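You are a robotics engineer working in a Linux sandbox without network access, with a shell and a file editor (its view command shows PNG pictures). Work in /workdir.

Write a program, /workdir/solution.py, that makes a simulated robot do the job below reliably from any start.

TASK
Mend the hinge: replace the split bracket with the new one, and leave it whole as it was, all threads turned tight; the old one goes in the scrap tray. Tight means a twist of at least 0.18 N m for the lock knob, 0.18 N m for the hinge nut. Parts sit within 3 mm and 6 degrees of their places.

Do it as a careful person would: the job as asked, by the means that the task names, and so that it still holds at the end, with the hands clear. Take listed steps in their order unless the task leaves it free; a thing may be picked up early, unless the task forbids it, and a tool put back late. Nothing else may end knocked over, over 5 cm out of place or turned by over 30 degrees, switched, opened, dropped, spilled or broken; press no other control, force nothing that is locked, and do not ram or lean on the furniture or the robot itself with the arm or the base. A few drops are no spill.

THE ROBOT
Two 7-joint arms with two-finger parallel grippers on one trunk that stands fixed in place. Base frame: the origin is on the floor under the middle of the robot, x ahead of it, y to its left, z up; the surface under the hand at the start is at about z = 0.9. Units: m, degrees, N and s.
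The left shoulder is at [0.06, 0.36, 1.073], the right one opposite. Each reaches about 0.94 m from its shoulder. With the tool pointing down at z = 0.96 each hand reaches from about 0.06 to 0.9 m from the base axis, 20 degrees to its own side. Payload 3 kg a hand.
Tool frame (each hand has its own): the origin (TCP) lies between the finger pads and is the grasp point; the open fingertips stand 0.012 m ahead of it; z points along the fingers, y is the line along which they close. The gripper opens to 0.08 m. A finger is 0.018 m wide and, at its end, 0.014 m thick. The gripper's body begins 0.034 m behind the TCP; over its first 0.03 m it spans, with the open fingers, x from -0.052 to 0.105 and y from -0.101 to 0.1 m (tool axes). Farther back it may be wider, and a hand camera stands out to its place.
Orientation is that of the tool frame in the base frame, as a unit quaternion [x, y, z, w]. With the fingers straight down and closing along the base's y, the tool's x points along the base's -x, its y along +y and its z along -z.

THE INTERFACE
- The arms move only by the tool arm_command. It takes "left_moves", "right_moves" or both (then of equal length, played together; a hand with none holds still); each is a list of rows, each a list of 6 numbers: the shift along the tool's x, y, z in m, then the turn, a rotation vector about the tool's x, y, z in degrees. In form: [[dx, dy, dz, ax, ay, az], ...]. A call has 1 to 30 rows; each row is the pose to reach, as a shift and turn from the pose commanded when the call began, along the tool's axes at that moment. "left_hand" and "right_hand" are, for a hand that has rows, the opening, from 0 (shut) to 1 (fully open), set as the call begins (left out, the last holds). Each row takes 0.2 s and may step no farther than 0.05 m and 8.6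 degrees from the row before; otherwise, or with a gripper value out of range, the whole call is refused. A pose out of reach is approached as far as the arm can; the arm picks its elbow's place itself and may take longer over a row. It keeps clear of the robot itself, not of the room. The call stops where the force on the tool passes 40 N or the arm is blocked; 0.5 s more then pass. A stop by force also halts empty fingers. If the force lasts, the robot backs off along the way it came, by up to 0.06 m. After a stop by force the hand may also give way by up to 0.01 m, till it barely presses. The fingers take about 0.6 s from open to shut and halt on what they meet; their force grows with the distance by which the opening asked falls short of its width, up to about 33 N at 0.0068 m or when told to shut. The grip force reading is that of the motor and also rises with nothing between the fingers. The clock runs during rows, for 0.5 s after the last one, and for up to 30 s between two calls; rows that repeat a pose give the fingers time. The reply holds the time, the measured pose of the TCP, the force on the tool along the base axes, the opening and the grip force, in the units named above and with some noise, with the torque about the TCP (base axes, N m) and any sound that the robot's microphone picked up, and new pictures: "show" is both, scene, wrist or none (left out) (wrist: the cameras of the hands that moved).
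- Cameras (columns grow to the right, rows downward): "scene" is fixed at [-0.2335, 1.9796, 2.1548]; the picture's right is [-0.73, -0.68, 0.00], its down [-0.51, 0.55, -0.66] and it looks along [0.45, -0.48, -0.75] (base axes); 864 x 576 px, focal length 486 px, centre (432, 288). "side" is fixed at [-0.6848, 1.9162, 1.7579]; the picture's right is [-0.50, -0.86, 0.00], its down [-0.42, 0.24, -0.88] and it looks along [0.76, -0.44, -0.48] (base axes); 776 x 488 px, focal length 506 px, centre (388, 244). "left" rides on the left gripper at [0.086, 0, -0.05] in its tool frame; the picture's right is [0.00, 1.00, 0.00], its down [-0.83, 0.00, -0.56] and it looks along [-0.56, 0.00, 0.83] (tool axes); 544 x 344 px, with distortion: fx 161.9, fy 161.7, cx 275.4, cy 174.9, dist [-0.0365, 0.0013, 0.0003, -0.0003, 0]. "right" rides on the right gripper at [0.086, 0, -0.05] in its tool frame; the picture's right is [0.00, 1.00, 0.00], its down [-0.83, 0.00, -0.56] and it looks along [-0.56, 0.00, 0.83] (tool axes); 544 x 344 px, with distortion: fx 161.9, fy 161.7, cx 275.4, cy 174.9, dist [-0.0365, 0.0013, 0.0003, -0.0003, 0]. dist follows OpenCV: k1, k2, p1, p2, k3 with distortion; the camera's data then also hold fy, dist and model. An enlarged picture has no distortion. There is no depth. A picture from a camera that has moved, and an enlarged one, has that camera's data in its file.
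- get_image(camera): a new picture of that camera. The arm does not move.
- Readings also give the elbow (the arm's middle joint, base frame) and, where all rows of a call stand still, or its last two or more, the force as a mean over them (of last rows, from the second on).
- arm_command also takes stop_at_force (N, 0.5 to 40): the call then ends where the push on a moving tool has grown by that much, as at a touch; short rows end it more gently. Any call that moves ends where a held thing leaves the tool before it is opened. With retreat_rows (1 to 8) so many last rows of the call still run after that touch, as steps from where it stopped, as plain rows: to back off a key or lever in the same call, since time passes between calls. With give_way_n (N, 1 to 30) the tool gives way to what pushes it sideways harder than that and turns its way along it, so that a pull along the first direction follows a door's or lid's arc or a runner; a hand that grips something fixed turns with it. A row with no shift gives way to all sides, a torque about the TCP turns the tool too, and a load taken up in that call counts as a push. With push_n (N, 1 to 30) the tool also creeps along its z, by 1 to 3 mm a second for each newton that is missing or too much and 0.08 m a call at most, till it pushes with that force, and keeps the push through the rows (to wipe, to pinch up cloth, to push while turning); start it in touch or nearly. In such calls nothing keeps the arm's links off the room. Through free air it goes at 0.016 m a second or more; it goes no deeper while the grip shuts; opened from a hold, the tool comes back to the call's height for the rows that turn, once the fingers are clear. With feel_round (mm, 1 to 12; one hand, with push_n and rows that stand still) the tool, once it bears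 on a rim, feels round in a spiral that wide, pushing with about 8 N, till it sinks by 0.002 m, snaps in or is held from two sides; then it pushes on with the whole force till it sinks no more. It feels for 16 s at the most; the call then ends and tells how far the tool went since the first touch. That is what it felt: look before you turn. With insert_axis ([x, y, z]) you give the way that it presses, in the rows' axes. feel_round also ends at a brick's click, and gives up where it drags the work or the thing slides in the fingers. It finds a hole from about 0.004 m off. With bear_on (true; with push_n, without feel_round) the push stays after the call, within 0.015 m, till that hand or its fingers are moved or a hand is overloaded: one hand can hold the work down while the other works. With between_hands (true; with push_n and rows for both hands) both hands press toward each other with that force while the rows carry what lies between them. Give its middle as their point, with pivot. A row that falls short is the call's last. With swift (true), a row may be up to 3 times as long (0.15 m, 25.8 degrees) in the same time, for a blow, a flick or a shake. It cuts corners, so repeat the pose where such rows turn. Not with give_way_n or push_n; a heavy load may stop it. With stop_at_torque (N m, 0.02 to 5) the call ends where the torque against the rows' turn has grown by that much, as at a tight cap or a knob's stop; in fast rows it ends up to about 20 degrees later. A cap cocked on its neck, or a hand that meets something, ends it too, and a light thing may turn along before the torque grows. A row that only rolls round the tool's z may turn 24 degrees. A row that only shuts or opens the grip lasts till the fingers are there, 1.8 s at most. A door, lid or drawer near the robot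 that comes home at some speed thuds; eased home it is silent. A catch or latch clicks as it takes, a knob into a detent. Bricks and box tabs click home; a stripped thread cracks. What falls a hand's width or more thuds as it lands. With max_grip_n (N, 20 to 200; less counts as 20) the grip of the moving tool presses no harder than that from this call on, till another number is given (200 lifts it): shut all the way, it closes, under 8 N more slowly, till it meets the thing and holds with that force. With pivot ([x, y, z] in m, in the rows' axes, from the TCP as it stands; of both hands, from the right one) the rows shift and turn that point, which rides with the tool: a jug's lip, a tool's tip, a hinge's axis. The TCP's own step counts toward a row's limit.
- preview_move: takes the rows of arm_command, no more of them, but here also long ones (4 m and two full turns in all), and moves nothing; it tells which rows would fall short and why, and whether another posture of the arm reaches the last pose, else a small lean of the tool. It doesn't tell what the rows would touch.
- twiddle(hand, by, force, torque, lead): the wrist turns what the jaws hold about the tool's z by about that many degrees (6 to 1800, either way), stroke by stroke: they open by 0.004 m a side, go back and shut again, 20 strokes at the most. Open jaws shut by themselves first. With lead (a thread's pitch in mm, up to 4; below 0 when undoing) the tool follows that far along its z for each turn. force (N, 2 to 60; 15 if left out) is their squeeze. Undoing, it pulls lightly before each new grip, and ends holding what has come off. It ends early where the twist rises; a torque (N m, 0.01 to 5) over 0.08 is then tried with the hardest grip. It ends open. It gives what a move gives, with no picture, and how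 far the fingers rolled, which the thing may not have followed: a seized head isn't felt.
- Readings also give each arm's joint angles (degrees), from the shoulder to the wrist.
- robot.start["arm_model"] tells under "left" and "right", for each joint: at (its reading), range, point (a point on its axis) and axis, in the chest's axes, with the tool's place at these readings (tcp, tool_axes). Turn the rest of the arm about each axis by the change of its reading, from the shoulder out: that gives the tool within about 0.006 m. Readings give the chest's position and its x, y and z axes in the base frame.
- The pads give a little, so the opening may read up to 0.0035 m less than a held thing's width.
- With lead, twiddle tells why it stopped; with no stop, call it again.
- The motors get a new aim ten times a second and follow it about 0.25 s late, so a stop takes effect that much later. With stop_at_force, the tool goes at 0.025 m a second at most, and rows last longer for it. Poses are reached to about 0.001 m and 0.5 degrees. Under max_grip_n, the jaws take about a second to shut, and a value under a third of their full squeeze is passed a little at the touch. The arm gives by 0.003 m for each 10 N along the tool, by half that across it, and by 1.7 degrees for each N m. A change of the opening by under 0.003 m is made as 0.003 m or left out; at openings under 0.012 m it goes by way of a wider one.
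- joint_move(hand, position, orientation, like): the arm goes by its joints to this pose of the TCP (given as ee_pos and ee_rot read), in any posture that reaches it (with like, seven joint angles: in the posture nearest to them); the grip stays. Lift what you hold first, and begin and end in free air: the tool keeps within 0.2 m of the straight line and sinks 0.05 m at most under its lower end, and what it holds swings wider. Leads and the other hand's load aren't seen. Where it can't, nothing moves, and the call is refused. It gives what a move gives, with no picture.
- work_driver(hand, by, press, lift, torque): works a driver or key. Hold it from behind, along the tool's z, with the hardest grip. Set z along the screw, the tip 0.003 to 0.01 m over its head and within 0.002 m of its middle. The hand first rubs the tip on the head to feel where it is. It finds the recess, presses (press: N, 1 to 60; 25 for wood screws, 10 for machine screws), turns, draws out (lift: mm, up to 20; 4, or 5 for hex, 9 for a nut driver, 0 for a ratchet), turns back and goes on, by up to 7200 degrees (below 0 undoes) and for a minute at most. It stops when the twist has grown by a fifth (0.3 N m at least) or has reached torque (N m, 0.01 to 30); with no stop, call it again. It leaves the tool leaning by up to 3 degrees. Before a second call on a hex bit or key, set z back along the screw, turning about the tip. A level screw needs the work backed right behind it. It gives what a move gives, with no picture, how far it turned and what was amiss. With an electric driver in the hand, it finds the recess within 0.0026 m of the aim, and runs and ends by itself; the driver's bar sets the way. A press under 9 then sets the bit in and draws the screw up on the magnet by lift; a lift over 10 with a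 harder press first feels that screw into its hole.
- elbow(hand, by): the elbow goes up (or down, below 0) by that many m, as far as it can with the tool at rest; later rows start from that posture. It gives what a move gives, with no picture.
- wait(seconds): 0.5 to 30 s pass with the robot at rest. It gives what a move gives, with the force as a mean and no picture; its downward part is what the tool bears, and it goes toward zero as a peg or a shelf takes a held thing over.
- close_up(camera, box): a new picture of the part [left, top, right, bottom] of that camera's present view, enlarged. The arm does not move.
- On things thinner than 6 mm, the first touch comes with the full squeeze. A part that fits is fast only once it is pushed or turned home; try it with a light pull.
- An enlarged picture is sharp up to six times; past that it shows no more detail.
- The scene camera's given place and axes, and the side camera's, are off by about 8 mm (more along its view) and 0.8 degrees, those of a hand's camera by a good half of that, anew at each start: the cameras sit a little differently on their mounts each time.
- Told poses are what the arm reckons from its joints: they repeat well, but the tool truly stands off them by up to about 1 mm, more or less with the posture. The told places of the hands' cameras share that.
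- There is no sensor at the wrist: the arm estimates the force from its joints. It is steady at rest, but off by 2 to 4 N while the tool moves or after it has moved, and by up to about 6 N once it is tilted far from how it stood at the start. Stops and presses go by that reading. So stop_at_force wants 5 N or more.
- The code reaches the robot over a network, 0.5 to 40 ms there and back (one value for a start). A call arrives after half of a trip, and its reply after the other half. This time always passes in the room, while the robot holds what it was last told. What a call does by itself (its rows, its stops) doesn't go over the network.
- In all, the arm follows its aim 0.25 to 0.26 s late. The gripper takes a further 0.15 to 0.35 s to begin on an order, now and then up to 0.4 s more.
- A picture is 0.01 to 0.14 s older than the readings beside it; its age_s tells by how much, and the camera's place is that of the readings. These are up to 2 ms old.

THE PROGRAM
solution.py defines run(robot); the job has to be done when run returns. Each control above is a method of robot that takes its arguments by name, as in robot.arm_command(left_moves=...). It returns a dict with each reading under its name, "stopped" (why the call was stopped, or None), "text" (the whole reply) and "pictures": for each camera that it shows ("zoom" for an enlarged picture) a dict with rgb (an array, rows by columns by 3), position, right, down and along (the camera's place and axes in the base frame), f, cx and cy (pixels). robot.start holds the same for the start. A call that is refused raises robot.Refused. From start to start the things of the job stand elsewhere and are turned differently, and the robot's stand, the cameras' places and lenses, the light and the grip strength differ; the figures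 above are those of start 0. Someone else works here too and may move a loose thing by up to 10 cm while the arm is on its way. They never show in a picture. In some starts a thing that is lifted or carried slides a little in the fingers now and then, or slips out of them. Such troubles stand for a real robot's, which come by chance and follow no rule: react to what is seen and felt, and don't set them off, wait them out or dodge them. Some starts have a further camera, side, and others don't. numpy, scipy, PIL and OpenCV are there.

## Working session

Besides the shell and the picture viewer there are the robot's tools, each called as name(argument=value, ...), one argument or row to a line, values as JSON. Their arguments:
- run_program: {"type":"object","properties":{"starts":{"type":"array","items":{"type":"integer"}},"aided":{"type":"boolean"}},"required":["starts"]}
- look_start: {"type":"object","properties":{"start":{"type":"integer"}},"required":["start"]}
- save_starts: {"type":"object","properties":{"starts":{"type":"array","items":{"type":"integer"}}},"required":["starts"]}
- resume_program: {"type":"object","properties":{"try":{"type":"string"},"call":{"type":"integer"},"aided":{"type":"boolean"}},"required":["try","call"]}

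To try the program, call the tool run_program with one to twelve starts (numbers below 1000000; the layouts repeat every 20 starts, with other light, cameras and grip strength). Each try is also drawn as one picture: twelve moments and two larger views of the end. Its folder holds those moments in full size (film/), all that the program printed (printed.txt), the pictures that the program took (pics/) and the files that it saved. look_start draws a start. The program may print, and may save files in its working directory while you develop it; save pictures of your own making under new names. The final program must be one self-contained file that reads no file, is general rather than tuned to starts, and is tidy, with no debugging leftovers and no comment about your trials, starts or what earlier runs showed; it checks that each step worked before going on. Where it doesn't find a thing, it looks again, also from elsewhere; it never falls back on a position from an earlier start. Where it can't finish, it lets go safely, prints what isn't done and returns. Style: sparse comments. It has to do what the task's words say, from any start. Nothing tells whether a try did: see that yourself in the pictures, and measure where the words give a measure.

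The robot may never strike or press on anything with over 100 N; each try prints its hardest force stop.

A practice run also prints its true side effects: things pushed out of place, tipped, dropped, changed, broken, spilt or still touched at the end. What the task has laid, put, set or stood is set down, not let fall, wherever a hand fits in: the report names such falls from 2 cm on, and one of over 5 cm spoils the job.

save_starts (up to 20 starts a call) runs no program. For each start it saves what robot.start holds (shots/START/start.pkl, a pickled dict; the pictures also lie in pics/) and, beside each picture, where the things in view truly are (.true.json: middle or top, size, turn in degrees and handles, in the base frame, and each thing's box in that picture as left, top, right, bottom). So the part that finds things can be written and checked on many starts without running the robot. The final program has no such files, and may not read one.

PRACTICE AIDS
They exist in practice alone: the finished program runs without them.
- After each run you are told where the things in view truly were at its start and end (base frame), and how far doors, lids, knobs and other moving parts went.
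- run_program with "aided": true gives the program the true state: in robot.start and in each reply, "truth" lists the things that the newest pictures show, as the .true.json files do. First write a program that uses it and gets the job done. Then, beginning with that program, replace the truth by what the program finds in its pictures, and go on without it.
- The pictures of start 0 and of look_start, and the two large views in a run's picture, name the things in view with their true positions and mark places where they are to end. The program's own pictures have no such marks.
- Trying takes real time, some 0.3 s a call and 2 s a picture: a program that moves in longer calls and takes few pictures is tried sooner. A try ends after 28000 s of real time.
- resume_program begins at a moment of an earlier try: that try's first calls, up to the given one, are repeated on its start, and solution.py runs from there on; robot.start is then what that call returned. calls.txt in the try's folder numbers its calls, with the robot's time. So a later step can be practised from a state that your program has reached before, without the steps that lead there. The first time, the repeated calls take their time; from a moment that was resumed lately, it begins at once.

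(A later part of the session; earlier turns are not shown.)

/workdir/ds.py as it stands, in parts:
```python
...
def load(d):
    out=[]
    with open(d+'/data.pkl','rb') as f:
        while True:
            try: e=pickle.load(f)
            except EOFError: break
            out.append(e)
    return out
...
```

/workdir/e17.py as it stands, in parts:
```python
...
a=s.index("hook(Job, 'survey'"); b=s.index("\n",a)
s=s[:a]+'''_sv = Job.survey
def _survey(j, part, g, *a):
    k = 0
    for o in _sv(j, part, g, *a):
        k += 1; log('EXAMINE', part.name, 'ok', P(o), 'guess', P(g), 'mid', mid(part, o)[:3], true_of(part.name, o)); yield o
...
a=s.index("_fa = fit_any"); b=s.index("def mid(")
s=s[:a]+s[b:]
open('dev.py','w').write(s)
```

run_program(
  starts=[330,331,332,333,334,335,336,337,338,339],
)

```text
start 330: the program ran to its end; ended at 1046 s after 623 calls; force stops 0; side effects: none; picture: runs/022_start330/film.png
truly, at the start (base frame, m): bracket middle [0.494, 0.295, 0.914], turned 45.0 degrees; spacer block middle [0.555, 0.047, 0.959], turned -90.0 degrees; handle arm middle [0.555, -0.113, 0.963], turned -90.0 degrees; hinge cheek middle [0.555, 0.014, 0.974], turned -90.0 degrees; lock knob middle [0.555, -0.041, 0.99], turned -90.0 degrees; hinge nut middle [0.555, 0.018, 0.986], turned -90.0 degrees; hinge nut middle [0.555, 0.076, 0.986], turned -90.0 degrees; split bracket middle [0.555, 0.037, 0.934], turned -90.0 degrees; hinge scrap top [0.49, -0.39, 0.904], turned -90.0 degrees; sanding block middle [0.72, -0.3, 0.915], turned -10.0 degrees; scrap tray middle [0.49, -0.39, 0.915], turned -90.0 degrees; black filler strip middle [0.75, -0.196, 0.907], turned 9.0 degrees; black filler strip middle [0.75, -0.174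, 0.907], turned 6.0 degrees; black filler strip middle [0.75, -0.152, 0.907], turned 3.0 degrees; pale plywood board middle [0.75, -0.163, 0.903], turned -90.0 degrees; black filler strip middle [0.75, -0.13, 0.907], turned 0.0 degrees
truly, at the end (base frame, m): bracket middle [0.554, 0.036, 0.934], turned -90.0 degrees; friction ring middle [0.554, -0.04, 0.952], turned -120.0 degrees; spacer block middle [0.555, 0.047, 0.959], turned -90.0 degrees; handle arm middle [0.555, -0.114, 0.963], turned -90.0 degrees; hinge cheek middle [0.555, 0.013, 0.974], turned -90.0 degrees; lock knob middle [0.556, -0.04, 0.989], turned -12.0 degrees; hinge nut middle [0.555, 0.018, 0.986], turned -4.0 degrees; hinge nut middle [0.555, 0.076, 0.986], turned -24.0 degrees; split bracket middle [0.491, -0.391, 0.918], turned -90.0 degrees; hinge scrap top [0.49, -0.39, 0.904], turned -90.0 degrees; vice jaw middle [0.423, 0.775, 0.977], slid to 0.0 (shut 0.0, open 0.08); scrap tray middle [0.49, -0.39, 0.915], turned -90.0 degrees; vice screw bar middle [0.312, 0.775, 0.952], turned to 0.0 degrees (shut 0.0, open 200.0); centre punch middle [0.698, 0.5, 0.906], turned -10.0 degrees
truly, parts that move: vice jaw slides from 0 (shut) to 80 (open) mm: 0 at the start, 0 to 0 on the way, 0 at the end; vice screw bar turns from 0 (shut) to 200 (open) degrees: 0 at the start, 0 to 0 on the way, 0 at the end; welder switch turns from -25 (shut) to 25 (open) degrees: -25 at the start, -25 to -25 on the way, -25 at the end
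Mishap: the friction ring isn't where it was.
The hinge is mended and the split bracket lies in the scrap tray.

start 331: the program ran to its end; ended at 991 s after 604 calls; force stops 1, the hardest at 40 N; side effects: none; picture: runs/022_start331/film.png
truly, at the start (base frame, m): bracket middle [0.478, 0.469, 0.914], turned -135.0 degrees; spacer block middle [0.505, 0.097, 0.959], turned -90.0 degrees; handle arm middle [0.505, -0.063, 0.963], turned -90.0 degrees; hinge cheek middle [0.505, 0.064, 0.974], turned -90.0 degrees; lock knob middle [0.505, 0.009, 0.99], turned -90.0 degrees; hinge nut middle [0.505, 0.068, 0.986], turned -90.0 degrees; hinge nut middle [0.505, 0.126, 0.986], turned -90.0 degrees; split bracket middle [0.505, 0.087, 0.934], turned -90.0 degrees; hinge scrap top [0.44, -0.34, 0.904], turned -90.0 degrees; hinge stand middle [0.505, 0.065, 0.943], turned -90.0 degrees; cracked cart bracket middle [0.68, 0.301, 0.919], turned -82.0 degrees; scrap tray middle [0.44, -0.34, 0.915], turned -90.0 degrees; sanding block middle [0.67, -0.25, 0.915], turned -10.0 degrees; black filler strip middle [0.7, -0.124, 0.907], turned 6.0 degrees; black filler strip middle [0.7, -0.102, 0.907], turned 3.0 degrees; black filler strip middle [0.7, -0.146, 0.907], turned 9.0 degrees
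truly, at the end (base frame, m): bracket middle [0.505, 0.087, 0.934], turned -90.0 degrees; friction ring middle [0.505, 0.011, 0.952], turned -90.0 degrees; spacer block middle [0.506, 0.097, 0.959], turned -90.0 degrees; handle arm middle [0.504, -0.063, 0.963], turned -90.0 degrees; hinge cheek middle [0.505, 0.064, 0.974], turned -90.0 degrees; lock knob middle [0.506, 0.01, 0.989], turned 10.0 degrees; hinge nut middle [0.505, 0.068, 0.986], turned 122.0 degrees; hinge nut middle [0.505, 0.126, 0.986], turned 143.0 degrees; split bracket middle [0.441, -0.341, 0.918], turned -90.0 degrees; hinge scrap top [0.44, -0.34, 0.904], turned -90.0 degrees; scrap tray middle [0.44, -0.34, 0.915], turned -90.0 degrees; vice jaw middle [0.373, 0.825, 0.977], slid to 0.0 (shut 0.0, open 0.08); vice screw bar middle [0.262, 0.825, 0.952], turned to 0.0 degrees (shut 0.0, open 200.0); centre punch middle [0.648, 0.55, 0.906], turned -10.0 degrees; burred long bolt middle [0.68, 0.49, 0.906], turned 5.0 degrees
truly, parts that move: vice jaw slides from 0 (shut) to 80 (open) mm: 0 at the start, 0 to 0 on the way, 0 at the end; vice screw bar turns from 0 (shut) to 200 (open) degrees: 0 at the start, 0 to 0 on the way, 0 at the end
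The hinge is mended and the split bracket lies in the scrap tray.

start 332: the program ran to its end; ended at 980 s after 599 calls; force stops 0; side effects: none; picture: runs/022_start332/film.png
truly, at the start (base frame, m): bracket middle [0.57, 0.475, 0.914], turned 96.0 degrees; spacer block middle [0.605, 0.147, 0.959], turned -90.0 degrees; handle arm middle [0.605, -0.014, 0.963], turned -90.0 degrees; hinge cheek middle [0.605, 0.114, 0.974], turned -90.0 degrees; lock knob middle [0.605, 0.058, 0.99], turned -90.0 degrees; hinge nut middle [0.605, 0.118, 0.986], turned -90.0 degrees; hinge nut middle [0.605, 0.176, 0.986], turned -90.0 degrees; split bracket middle [0.605, 0.137, 0.934], turned -90.0 degrees; hinge scrap top [0.54, -0.29, 0.904], turned -90.0 degrees; hinge stand middle [0.605, 0.115, 0.943], turned -90.0 degrees; scrap tray middle [0.54, -0.29, 0.915], turned -90.0 degrees; sanding block middle [0.77, -0.2, 0.915], turned -10.0 degrees; black filler strip middle [0.8, -0.096, 0.907], turned 9.0 degrees; black filler strip middle [0.8, -0.074, 0.907], turned 6.0 degrees; black filler strip middle [0.8, -0.052, 0.907], turned 3.0 degrees; pale plywood board middle [0.8, -0.063, 0.903], turned -90.0 degrees
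truly, at the end (base frame, m): bracket middle [0.606, 0.137, 0.934], turned -90.0 degrees; friction ring middle [0.606, 0.061, 0.952], turned -90.0 degrees; spacer block middle [0.606, 0.147, 0.959], turned -90.0 degrees; handle arm middle [0.606, -0.014, 0.963], turned -90.0 degrees; hinge cheek middle [0.606, 0.114, 0.974], turned -90.0 degrees; lock knob middle [0.607, 0.06, 0.989], turned -22.0 degrees; hinge nut middle [0.605, 0.118, 0.986], turned 100.0 degrees; hinge nut middle [0.605, 0.176, 0.986], turned 165.0 degrees; split bracket middle [0.542, -0.291, 0.918], turned -90.0 degrees; hinge scrap top [0.54, -0.29, 0.904], turned -90.0 degrees; scrap tray middle [0.54, -0.29, 0.915], turned -90.0 degrees; vice screw bar middle [0.362, 0.875, 0.952], turned to 0.0 degrees (shut 0.0, open 200.0); vice jaw middle [0.473, 0.875, 0.977], slid to 0.0 (shut 0.0, open 0.08)
truly, parts that move: vice screw bar turns from 0 (shut) to 200 (open) degrees: 0 at the start, 0 to 0 on the way, 0 at the end; vice jaw slides from 0 (shut) to 80 (open) mm: 0 at the start, 0 to 0 on the way, 0 at the end
The hinge is mended and the split bracket lies in the scrap tray.

start 333: the program ran to its end; ended at 1065 s after 625 calls; force stops 0; side effects: none; picture: runs/022_start333/film.png
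truly, at the start (base frame, m): bracket middle [0.596, 0.352, 0.914], turned -66.0 degrees; spacer block middle [0.655, 0.047, 0.959], turned -90.0 degrees; handle arm middle [0.655, -0.114, 0.963], turned -90.0 degrees; hinge cheek middle [0.655, 0.014, 0.974], turned -90.0 degrees; lock knob middle [0.655, -0.042, 0.99], turned -90.0 degrees; hinge nut middle [0.655, 0.018, 0.986], turned -90.0 degrees; hinge nut middle [0.655, 0.076, 0.986], turned -90.0 degrees; split bracket middle [0.655, 0.037, 0.934], turned -90.0 degrees; hinge scrap top [0.59, -0.39, 0.904], turned -90.0 degrees; scrap tray middle [0.59, -0.39, 0.915], turned -90.0 degrees; hinge stand middle [0.655, 0.015, 0.943], turned -90.0 degrees; sanding block middle [0.82, -0.3, 0.915], turned -10.0 degrees
truly, at the end (base frame, m): bracket middle [0.655, 0.037, 0.934], turned -90.0 degrees; friction ring middle [0.655, -0.04, 0.952], turned -91.0 degrees; spacer block middle [0.655, 0.047, 0.959], turned -90.0 degrees; handle arm middle [0.655, -0.113, 0.963], turned -90.0 degrees; hinge cheek middle [0.655, 0.014, 0.974], turned -90.0 degrees; lock knob middle [0.656, -0.039, 0.989], turned 32.0 degrees; hinge nut middle [0.655, 0.018, 0.986], turned -49.0 degrees; hinge nut middle [0.655, 0.076, 0.986], turned 152.0 degrees; split bracket middle [0.59, -0.39, 0.918], turned -89.0 degrees; hinge scrap top [0.59, -0.39, 0.904], turned -90.0 degrees; vice screw bar middle [0.412, 0.775, 0.952], turned to 0.0 degrees (shut 0.0, open 200.0); vice jaw middle [0.523, 0.775, 0.977], slid to 0.0 (shut 0.0, open 0.08); scrap tray middle [0.59, -0.39, 0.915], turned -90.0 degrees
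truly, parts that move: vice screw bar turns from 0 (shut) to 200 (open) degrees: 0 at the start, 0 to 0 on the way, 0 at the end; vice jaw slides from 0 (shut) to 80 (open) mm: 0 at the start, 0 to 0 on the way, 0 at the end
Mishap: the handle arm slipped out of the fingers.
The hinge is mended and the split bracket lies in the scrap tray.

start 334: the program ran to its end; ended at 1083 s after 661 calls; force stops 0; side effects: none; picture: runs/022_start334/film.png
truly, at the start (base frame, m): bracket middle [0.569, 0.468, 0.914], turned 61.0 degrees; friction ring middle [0.655, 0.06, 0.952], turned -90.0 degrees; spacer block middle [0.655, 0.147, 0.959], turned -90.0 degrees; handle arm middle [0.655, -0.014, 0.963], turned -90.0 degrees; hinge cheek middle [0.655, 0.114, 0.974], turned -90.0 degrees; lock knob middle [0.655, 0.058, 0.99], turned -90.0 degrees; hinge nut middle [0.655, 0.118, 0.986], turned -90.0 degrees; hinge nut middle [0.655, 0.176, 0.986], turned -90.0 degrees; split bracket middle [0.655, 0.137, 0.934], turned -90.0 degrees; hinge scrap top [0.59, -0.29, 0.904], turned -90.0 degrees; scrap tray middle [0.59, -0.29, 0.915], turned -90.0 degrees; sanding block middle [0.82, -0.2, 0.915], turned -10.0 degrees; hinge stand middle [0.655, 0.115, 0.943], turned -90.0 degrees; black filler strip middle [0.85, -0.096, 0.907], turned 9.0 degrees; black filler strip middle [0.85, -0.074, 0.907], turned 6.0 degrees; black filler strip middle [0.85, -0.052, 0.907], turned 3.0 degrees
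truly, at the end (base frame, m): bracket middle [0.654, 0.136, 0.934], turned -90.0 degrees; friction ring middle [0.654, 0.06, 0.952], turned -90.0 degrees; spacer block middle [0.655, 0.147, 0.959], turned -90.0 degrees; handle arm middle [0.654, -0.014, 0.963], turned -90.0 degrees; hinge cheek middle [0.655, 0.114, 0.974], turned -90.0 degrees; lock knob middle [0.655, 0.059, 0.989], turned -76.0 degrees; hinge nut middle [0.655, 0.118, 0.986], turned 117.0 degrees; hinge nut middle [0.655, 0.176, 0.986], turned -152.0 degrees; split bracket middle [0.591, -0.291, 0.918], turned -90.0 degrees; hinge scrap top [0.59, -0.29, 0.904], turned -90.0 degrees; vice screw bar middle [0.412, 0.875, 0.952], turned to 0.0 degrees (shut 0.0, open 200.0); scrap tray middle [0.59, -0.29, 0.915], turned -90.0 degrees; vice jaw middle [0.523, 0.875, 0.977], slid to 0.0 (shut 0.0, open 0.08)
truly, parts that move: vice screw bar turns from 0 (shut) to 200 (open) degrees: 0 at the start, 0 to 0 on the way, 0 at the end; vice jaw slides from 0 (shut) to 80 (open) mm: 0 at the start, 0 to 0 on the way, 0 at the end
Mishap: the outer hinge nut isn't where it was.
The hinge is mended and the split bracket lies in the scrap tray.

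start 335: the program ran to its end; ended at 2270 s after 1201 calls; force stops 0; side effects: wire brush was pushed out of place; picture: runs/022_start335/film.png
truly, at the start (base frame, m): bracket middle [0.57, 0.301, 0.914], turned 40.0 degrees; friction ring middle [0.655, -0.09, 0.952], turned -90.0 degrees; spacer block middle [0.655, -0.003, 0.959], turned -90.0 degrees; handle arm middle [0.655, -0.163, 0.963], turned -90.0 degrees; hinge cheek middle [0.655, -0.036, 0.974], turned -90.0 degrees; lock knob middle [0.655, -0.091, 0.99], turned -90.0 degrees; hinge nut middle [0.655, -0.032, 0.986], turned -90.0 degrees; hinge nut middle [0.655, 0.026, 0.986], turned -90.0 degrees; split bracket middle [0.655, -0.013, 0.934], turned -90.0 degrees; hinge scrap top [0.59, -0.44, 0.904], turned -90.0 degrees; cracked cart bracket middle [0.83, 0.201, 0.919], turned -82.0 degrees; hinge stand middle [0.655, -0.035, 0.943], turned -90.0 degrees; scrap tray middle [0.59, -0.44, 0.915], turned -90.0 degrees; burred long bolt middle [0.83, 0.39, 0.906], turned 5.0 degrees; centre punch middle [0.798, 0.45, 0.906], turned -10.0 degrees; sanding block middle [0.82, -0.35, 0.915], turned -10.0 degrees
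truly, at the end (base frame, m): bracket middle [0.645, 0.323, 0.914], turned 43.0 degrees; friction ring middle [0.569, -0.176, 0.904], turned 180.0 degrees; spacer block middle [0.539, 0.081, 0.911], turned 179.0 degrees; handle arm middle [0.507, -0.225, 0.91], turned -90.0 degrees; hinge cheek middle [0.509, -0.037, 0.904], turned -90.0 degrees; lock knob middle [0.547, 0.199, 0.911], turned -149.0 degrees; hinge nut middle [0.53, 0.135, 0.908], turned -172.0 degrees; hinge nut middle [0.57, 0.135, 0.908], turned 165.0 degrees; split bracket middle [0.592, -0.441, 0.918], turned -90.0 degrees; hinge scrap top [0.59, -0.44, 0.904], turned -90.0 degrees; vice screw bar middle [0.412, 0.725, 0.952], turned to 0.0 degrees (shut 0.0, open 200.0); vice jaw middle [0.523, 0.725, 0.977], slid to 0.0 (shut 0.0, open 0.08); scrap tray middle [0.59, -0.44, 0.915], turned -90.0 degrees
truly, parts that move: vice screw bar turns from 0 (shut) to 200 (open) degrees: 0 at the start, 0 to 0 on the way, 0 at the end; vice jaw slides from 0 (shut) to 80 (open) mm: 0 at the start, 0 to 0 on the way, 0 at the end; welder switch turns from -25 (shut) to 25 (open) degrees: -25 at the start, -25 to -25 on the way, -25 at the end
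Mishap: the lock knob slipped out of the fingers.
Mishap: the fingers met something at the lock knob.
Mishap: the fingers met something at the lock knob.
Mishap: no place for the lock knob.
Mishap: no place for the lock knob.
Mishap: no place for the lock knob.
Mishap: no place for the lock knob.
Mishap: no place for the lock knob.
Mishap: no place for the lock knob.
Mishap: no place for the lock knob.
Stopped: no place for the lock knob. Not done: gather the parts that fell, fit the new bracket, fit the friction ring, fit the spacer block, fit the handle arm, fit the hinge cheek, fit the lock knob, fit the inner hinge nut, fit the outer hinge nut.

start 336: the program ran to its end; ended at 998 s after 623 calls; force stops 0; side effects: none; picture: runs/022_start336/film.png
truly, at the start (base frame, m): bracket middle [0.342, 0.447, 0.914], turned -77.0 degrees; spacer block middle [0.455, 0.147, 0.959], turned -90.0 degrees; handle arm middle [0.455, -0.014, 0.963], turned -90.0 degrees; hinge cheek middle [0.455, 0.114, 0.974], turned -90.0 degrees; lock knob middle [0.455, 0.058, 0.99], turned -90.0 degrees; hinge nut middle [0.455, 0.118, 0.986], turned -90.0 degrees; hinge nut middle [0.455, 0.176, 0.986], turned -90.0 degrees; split bracket middle [0.455, 0.137, 0.934], turned -90.0 degrees; hinge scrap top [0.39, -0.29, 0.904], turned -90.0 degrees; sanding block middle [0.62, -0.2, 0.915], turned -10.0 degrees; black filler strip middle [0.65, -0.096, 0.907], turned 9.0 degrees; black filler strip middle [0.65, -0.074, 0.907], turned 6.0 degrees; black filler strip middle [0.65, -0.052, 0.907], turned 3.0 degrees; pale plywood board middle [0.65, -0.063, 0.903], turned -90.0 degrees; black filler strip middle [0.65, -0.03, 0.907], turned 0.0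 degrees; cracked cart bracket middle [0.63, 0.351, 0.919], turned -82.0 degrees
truly, at the end (base frame, m): bracket middle [0.455, 0.137, 0.934], turned -90.0 degrees; spacer block middle [0.456, 0.147, 0.959], turned -90.0 degrees; handle arm middle [0.455, -0.013, 0.963], turned -90.0 degrees; hinge cheek middle [0.456, 0.114, 0.974], turned -90.0 degrees; lock knob middle [0.457, 0.06, 0.989], turned -7.0 degrees; hinge nut middle [0.455, 0.118, 0.986], turned 105.0 degrees; hinge nut middle [0.455, 0.176, 0.986], turned 148.0 degrees; split bracket middle [0.391, -0.291, 0.918], turned -90.0 degrees; hinge scrap top [0.39, -0.29, 0.904], turned -90.0 degrees; scrap tray middle [0.39, -0.29, 0.915], turned -90.0 degrees; centre punch middle [0.598, 0.6, 0.906], turned -10.0 degrees; burred long bolt middle [0.63, 0.54, 0.906], turned 5.0 degrees; vice jaw middle [0.323, 0.875, 0.977], slid to 0.0 (shut 0.0, open 0.08); cracked cart bracket middle [0.63, 0.351, 0.919], turned -82.0 degrees
truly, parts that move: vice jaw slides from 0 (shut) to 80 (open) mm: 0 at the start, 0 to 0 on the way, 0 at the end
The hinge is mended and the split bracket lies in the scrap tray.

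start 337: the program ran to its end; ended at 1051 s after 622 calls; force stops 0; side effects: none; picture: runs/022_start337/film.png
truly, at the start (base frame, m): bracket middle [0.5, 0.429, 0.914], turned 65.0 degrees; friction ring middle [0.605, 0.01, 0.952], turned -90.0 degrees; spacer block middle [0.605, 0.097, 0.959], turned -90.0 degrees; handle arm middle [0.605, -0.064, 0.963], turned -90.0 degrees; hinge cheek middle [0.605, 0.064, 0.974], turned -90.0 degrees; lock knob middle [0.605, 0.008, 0.99], turned -90.0 degrees; hinge nut middle [0.605, 0.068, 0.986], turned -90.0 degrees; hinge nut middle [0.605, 0.126, 0.986], turned -90.0 degrees; split bracket middle [0.605, 0.087, 0.934], turned -90.0 degrees; hinge scrap top [0.54, -0.34, 0.904], turned -90.0 degrees; hinge stand middle [0.605, 0.065, 0.943], turned -90.0 degrees; scrap tray middle [0.54, -0.34, 0.915], turned -90.0 degrees; sanding block middle [0.77, -0.25, 0.915], turned -10.0 degrees; black filler strip middle [0.8, -0.124, 0.907], turned 6.0 degrees; black filler strip middle [0.8, -0.146, 0.907], turned 9.0 degrees; black filler strip middle [0.8, -0.102, 0.907], turned 3.0 degrees
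truly, at the end (base frame, m): bracket middle [0.605, 0.087, 0.934], turned -90.0 degrees; friction ring middle [0.604, 0.01, 0.952], turned -90.0 degrees; spacer block middle [0.605, 0.097, 0.959], turned -90.0 degrees; handle arm middle [0.604, -0.064, 0.963], turned -90.0 degrees; hinge cheek middle [0.604, 0.064, 0.974], turned -90.0 degrees; lock knob middle [0.604, 0.011, 0.989], turned 144.0 degrees; hinge nut middle [0.605, 0.068, 0.986], turned 8.0 degrees; hinge nut middle [0.605, 0.126, 0.986], turned 149.0 degrees; split bracket middle [0.542, -0.341, 0.918], turned -89.0 degrees; hinge scrap top [0.54, -0.34, 0.904], turned -90.0 degrees; scrap tray middle [0.54, -0.34, 0.915], turned -90.0 degrees; vice screw bar middle [0.362, 0.825, 0.952], turned to 0.0 degrees (shut 0.0, open 200.0); vice jaw middle [0.473, 0.825, 0.977], slid to 0.0 (shut 0.0, open 0.08)
truly, parts that move: vice screw bar turns from 0 (shut) to 200 (open) degrees: 0 at the start, 0 to 0 on the way, 0 at the end; vice jaw slides from 0 (shut) to 80 (open) mm: 0 at the start, 0 to 0 on the way, 0 at the end
Mishap: the outer hinge nut isn't where it was.
The hinge is mended and the split bracket lies in the scrap tray.

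start 338: the program ran to its end; ended at 1017 s after 600 calls; force stops 0; side effects: none; picture: runs/022_start338/film.png
truly, at the start (base frame, m): bracket middle [0.535, 0.223, 0.914], turned -80.0 degrees; spacer block middle [0.655, 0.047, 0.959], turned -90.0 degrees; handle arm middle [0.655, -0.114, 0.963], turned -90.0 degrees; hinge cheek middle [0.655, 0.014, 0.974], turned -90.0 degrees; lock knob middle [0.655, -0.042, 0.99], turned -90.0 degrees; hinge nut middle [0.655, 0.018, 0.986], turned -90.0 degrees; hinge nut middle [0.655, 0.076, 0.986], turned -90.0 degrees; split bracket middle [0.655, 0.037, 0.934], turned -90.0 degrees; hinge scrap top [0.59, -0.39, 0.904], turned -90.0 degrees; hinge stand middle [0.655, 0.015, 0.943], turned -90.0 degrees; cracked cart bracket middle [0.83, 0.251, 0.919], turned -82.0 degrees; scrap tray middle [0.59, -0.39, 0.915], turned -90.0 degrees; burred long bolt middle [0.83, 0.44, 0.906], turned 5.0 degrees; centre punch middle [0.798, 0.5, 0.906], turned -10.0 degrees
truly, at the end (base frame, m): bracket middle [0.655, 0.037, 0.934], turned -90.0 degrees; friction ring middle [0.654, -0.04, 0.952], turned -90.0 degrees; spacer block middle [0.655, 0.047, 0.959], turned -90.0 degrees; handle arm middle [0.654, -0.114, 0.963], turned -90.0 degrees; hinge cheek middle [0.655, 0.014, 0.974], turned -90.0 degrees; lock knob middle [0.656, -0.04, 0.989], turned 25.0 degrees; hinge nut middle [0.655, 0.018, 0.986], turned -78.0 degrees; hinge nut middle [0.655, 0.076, 0.986], turned 128.0 degrees; split bracket middle [0.591, -0.392, 0.918], turned -90.0 degrees; hinge scrap top [0.59, -0.39, 0.904], turned -90.0 degrees; vice screw bar middle [0.412, 0.775, 0.952], turned to 0.0 degrees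 (shut 0.0, open 200.0); vice jaw middle [0.523, 0.775, 0.977], slid to 0.0 (shut 0.0, open 0.08); scrap tray middle [0.59, -0.39, 0.915], turned -90.0 degrees
truly, parts that move: vice screw bar turns from 0 (shut) to 200 (open) degrees: 0 at the start, 0 to 0 on the way, 0 at the end; vice jaw slides from 0 (shut) to 80 (open) mm: 0 at the start, 0 to 0 on the way, 0 at the end; welder switch turns from -25 (shut) to 25 (open) degrees: -25 at the start, -25 to -25 on the way, -25 at the end
The hinge is mended and the split bracket lies in the scrap tray.

start 339: the program ran to its end; ended at 1058 s after 644 calls; force stops 0; side effects: none; picture: runs/022_start339/film.png
truly, at the start (base frame, m): bracket middle [0.424, 0.411, 0.914], turned 84.0 degrees; friction ring middle [0.555, 0.01, 0.952], turned -90.0 degrees; spacer block middle [0.555, 0.097, 0.959], turned -90.0 degrees; handle arm middle [0.555, -0.064, 0.963], turned -90.0 degrees; hinge cheek middle [0.555, 0.064, 0.974], turned -90.0 degrees; lock knob middle [0.555, 0.008, 0.99], turned -90.0 degrees; hinge nut middle [0.555, 0.068, 0.986], turned -90.0 degrees; hinge nut middle [0.555, 0.126, 0.986], turned -90.0 degrees; split bracket middle [0.555, 0.087, 0.934], turned -90.0 degrees; hinge scrap top [0.49, -0.34, 0.904], turned -90.0 degrees; hinge stand middle [0.555, 0.065, 0.943], turned -90.0 degrees; black filler strip middle [0.75, -0.102, 0.907], turned 3.0 degrees; black filler strip middle [0.75, -0.08, 0.907], turned 0.0 degrees; black filler strip middle [0.75, -0.124, 0.907], turned 6.0 degrees; black filler strip middle [0.75, -0.146, 0.907], turned 9.0 degrees; pale plywood board middle [0.75, -0.113, 0.903], turned -90.0 degrees
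truly, at the end (base frame, m): bracket middle [0.554, 0.087, 0.934], turned -90.0 degrees; friction ring middle [0.553, 0.01, 0.952], turned -91.0 degrees; spacer block middle [0.554, 0.096, 0.959], turned -90.0 degrees; handle arm middle [0.553, -0.064, 0.963], turned -90.0 degrees; hinge cheek middle [0.554, 0.064, 0.974], turned -90.0 degrees; lock knob middle [0.555, 0.009, 0.989], turned -15.0 degrees; hinge nut middle [0.554, 0.068, 0.986], turned 6.0 degrees; hinge nut middle [0.555, 0.126, 0.986], turned 158.0 degrees; split bracket middle [0.492, -0.342, 0.918], turned -90.0 degrees; hinge scrap top [0.49, -0.34, 0.904], turned -90.0 degrees; scrap tray middle [0.49, -0.34, 0.915], turned -90.0 degrees; vice jaw middle [0.423, 0.825, 0.977], slid to 0.0 (shut 0.0, open 0.08); vice screw bar middle [0.312, 0.825, 0.952], turned to 0.0 degrees (shut 0.0, open 200.0); centre punch middle [0.698, 0.55, 0.906], turned -10.0 degrees
truly, parts that move: vice jaw slides from 0 (shut) to 80 (open) mm: 0 at the start, 0 to 0 on the way, 0 at the end; vice screw bar turns from 0 (shut) to 200 (open) degrees: 0 at the start, 0 to 0 on the way, 0 at the end
Mishap: out of reach.
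The hinge is mended and the split bracket lies in the scrap tray.
```

```bash
cd /workdir; awk '{printf "%s", ($4=="close_up")?"C":($4=="arm_command")?".":($4=="get_image")?"G":"J"; if(NR%100==0) print " " NR}' runs/022_start335/calls.txt; echo; python3 - <<'E'
import glob,json,os
fs=sorted(glob.glob('/workdir/runs/022_start335/pics/*.json'),key=lambda f:int(os.path.basename(f).split('_')[0]))
import numpy as np
out=[]
for f in fs:
    n=int(os.path.basename(f).split('_')[0]); d=json.load(open(f))
    p=np.array(d['position']);a=np.array(d['along']); q=p+a*(0.91-p[2])/a[2]
    if n>170: out.append('%d:%d,%d'%(n,q[0]*100,q[1]*100))
print(len(out)); print(' '.join(out[::3]))
E
```

```text
...C.C.C.C..C.C..C.C....C.C.C.C..C.C..C.C.C.C.C...C.C.C..C...C......................C.....C....C..C. 100
.C......................C.....C....C..C.C.....................C.......C.C.C..C.C.C..C.C.C...J..C.C.C 200
...C.C.C..C.C.C..C.C.C..C.C.C.....C.C.C..C.C.C..C.C.C..C.C.C..C.C.C...C.C.C..C.C.C..C.C.C...J.C.C.C. 300
.C.C.C..C.C.C...C.C.C..C.C.C..C.C.C..C.C.C..C.C.C..C.C.C...C.C.C..C.C.C..C.C.C..C.C.C...C.C.C...C... 400
C....C..C....C..C...C....C..C....C.....C...C....C..C....C..C...C....C..C....C..C.C.C.C...C....C..C.. 500
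....C..C.C.C...C.C.C..C.C.C.........C.C.C..C.C.C..C.C.C..C.C.C..C.C.C.........C.C.C..C.C.C..C.C.C..C 600
.C.C..C.C.C..C.C.C.........C.C.C..C.C.C..C.C.C..C.C.C..C.C.C..C.C.C..C.C.C..C.C.C..C.C.C..C.C.C..C.C 700
.C..C.C.C..C.C.C..C.C.C..C.C.C..C.C.C..C.C.C..C.C.C...C.C.C..C.C.C..C.C.C..C.C.C..C.C.C..C.C.C..C.C. 800
C..C.C.C..C.C.C..C.C.C..C.C.C..C.C.C..C.C.C..C.C.C..C.C.C..C.C.C..C.C.C..C.C.C..C.C.C...G.G.G.G.G.G. 900
C.C.C..C.C.C.................C.C.C..C.C.C..C.C.C..C.C.C.................C.C.C..C.C.C..C.C.C..C.C.C.. 1000
..............C.C.C..C.C.C..C.C.C..C.C.C..................C.C.C..C.C.C..C.C.C..C.C.C................ 1100
.C.C.C..C.C.C..C.C.C..C.C.C.................C.C.C..C.C.C..C.C.C..C.C.C.................C.C.C..C.C.C. 1200
.
363
171:67,-11 207:53,9 215:56,2 223:55,20 235:50,18 244:75,1 251:58,-15 259:51,-16 267:51,-23 277:78,10 285:83,18 292:59,28 300:52,25 307:51,24 316:78,-16 323:83,-17 331:82,-16 341:79,28 349:85,33 356:83,35 364:60,-35 372:53,-45 379:53,-46 386:80,-35 394:82,-31 401:85,-31 409:60,48 417:53,55 424:54,56 431:80,47 440:82,58 450:65,-5 464:50,0 476:65,-2 490:65,-10 503:50,-24 515:65,-9 529:53,-17 536:52,-37 547:65,0 560:63,-52 569:74,55 576:74,55 590:71,57 598:73,57 605:73,56 612:71,46 619:73,57 634:73,57 641:74,55 648:74,55 656:71,46 663:73,56 670:73,56 684:72,56 692:73,57 699:73,58 706:71,46 713:73,56 721:74,54 728:51,46 735:46,50 742:45,55 749:70,29 757:75,36 764:76,33 771:50,30 778:43,28 785:43,27 792:70,13 800:50,13 807:43,7 815:78,-6 822:60,-5 829:79,-24 837:84,-26 844:84,-25 851:60,-24 858:52,-33 865:52,-23 872:78,-43 880:81,-39 887:84,-39 894:58,-43 901:50,-53 908:77,-62 916:81,-59 923:81,-60 930:57,-62 937:50,-58 944:49,-59 952:84,64 958:85,32 964:54,-2 972:53,-2 994:55,16 1001:55,16 1008:55,16 1015:55,16 1038:49,18 1045:49,18 1052:49,18 1059:49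,18 1081:49,18 1088:49,18 1095:49,18 1102:49,18 1126:49,18 1133:49,18 1140:49,18 1147:49,18 1169:49,18 1176:48,17 1184:49,18 1191:49,18 1213:49,18 1220:49,18 1227:49,18 1234:49,18 1257:49,18 1264:49,18
```

```bash
cd /workdir; cat > sheet.py <<'E'
import sys,glob,os
from PIL import Image,ImageDraw
run,out,W=sys.argv[1],sys.argv[2],int(sys.argv[3]); n=1500//W; H=W*344//544
fs=sorted(glob.glob(f'runs/{run}/pics/*.png'),key=lambda f:int(os.path.basename(f).split('_')[0]))
num=lambda f:int(os.path.basename(f).split('_')[0])
sel=[min(fs,key=lambda f:abs(num(f)-int(a))) for a in sys.argv[4:]]
im=Image.new('RGB',(W*n,H*((len(sel)+n-1)//n)))
for i,f in enumerate(sel):
    p=Image.open(f).convert('RGB').point(lambda v:255*(v/255)**0.7);p.thumbnail((W,H));ImageDraw.Draw(p).text((2,2),str(num(f)),fill=(255,255,0))
    im.paste(p,(i%n*W,i//n*H))
im.save(out)
E
python3 sheet.py 022_start335 /tmp/a.png 375 171 179 181 183 186 188 424 427 431 433 435 440
```

```text
(no output)
```

View /tmp/a.png

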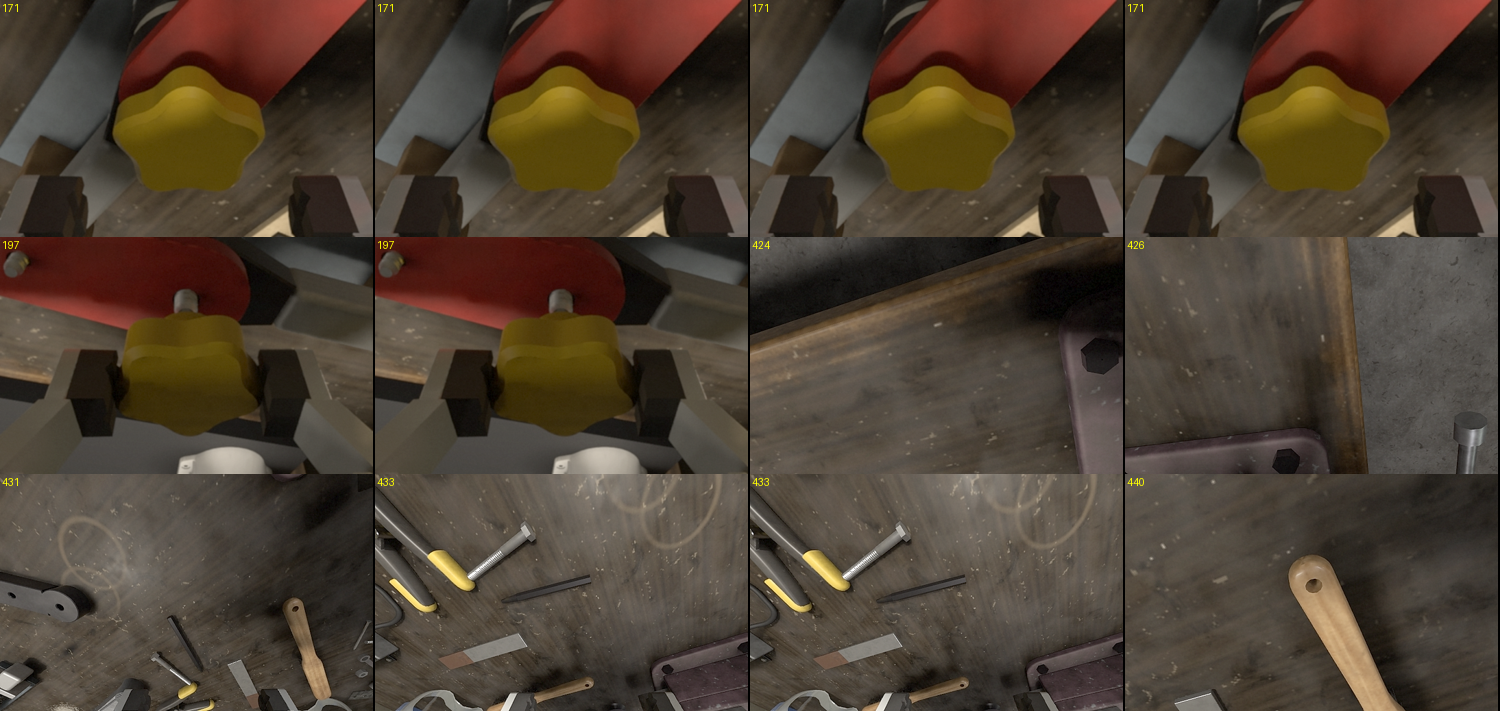

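```bash
cd /workdir; ls runs/022_start335/pics/*.png | sed 's/.*\///; s/_.*//' | sort -n | awk '$1>196&&$1<245||$1>950&&$1<1040' | tr '\n' ' '; python3 sheet.py 022_start335 /tmp/a.png 375 205 207 209 212 214 220 222 230 966 970 972 1001
```

```text
197 205 207 209 213 215 217 221 223 225 233 235 237 242 244 952 954 956 958 960 962 964 966 968 972 974 976 994 996 998 1001 1003 1005 1008 1010 1012 1015 1017 1020 1038 
```

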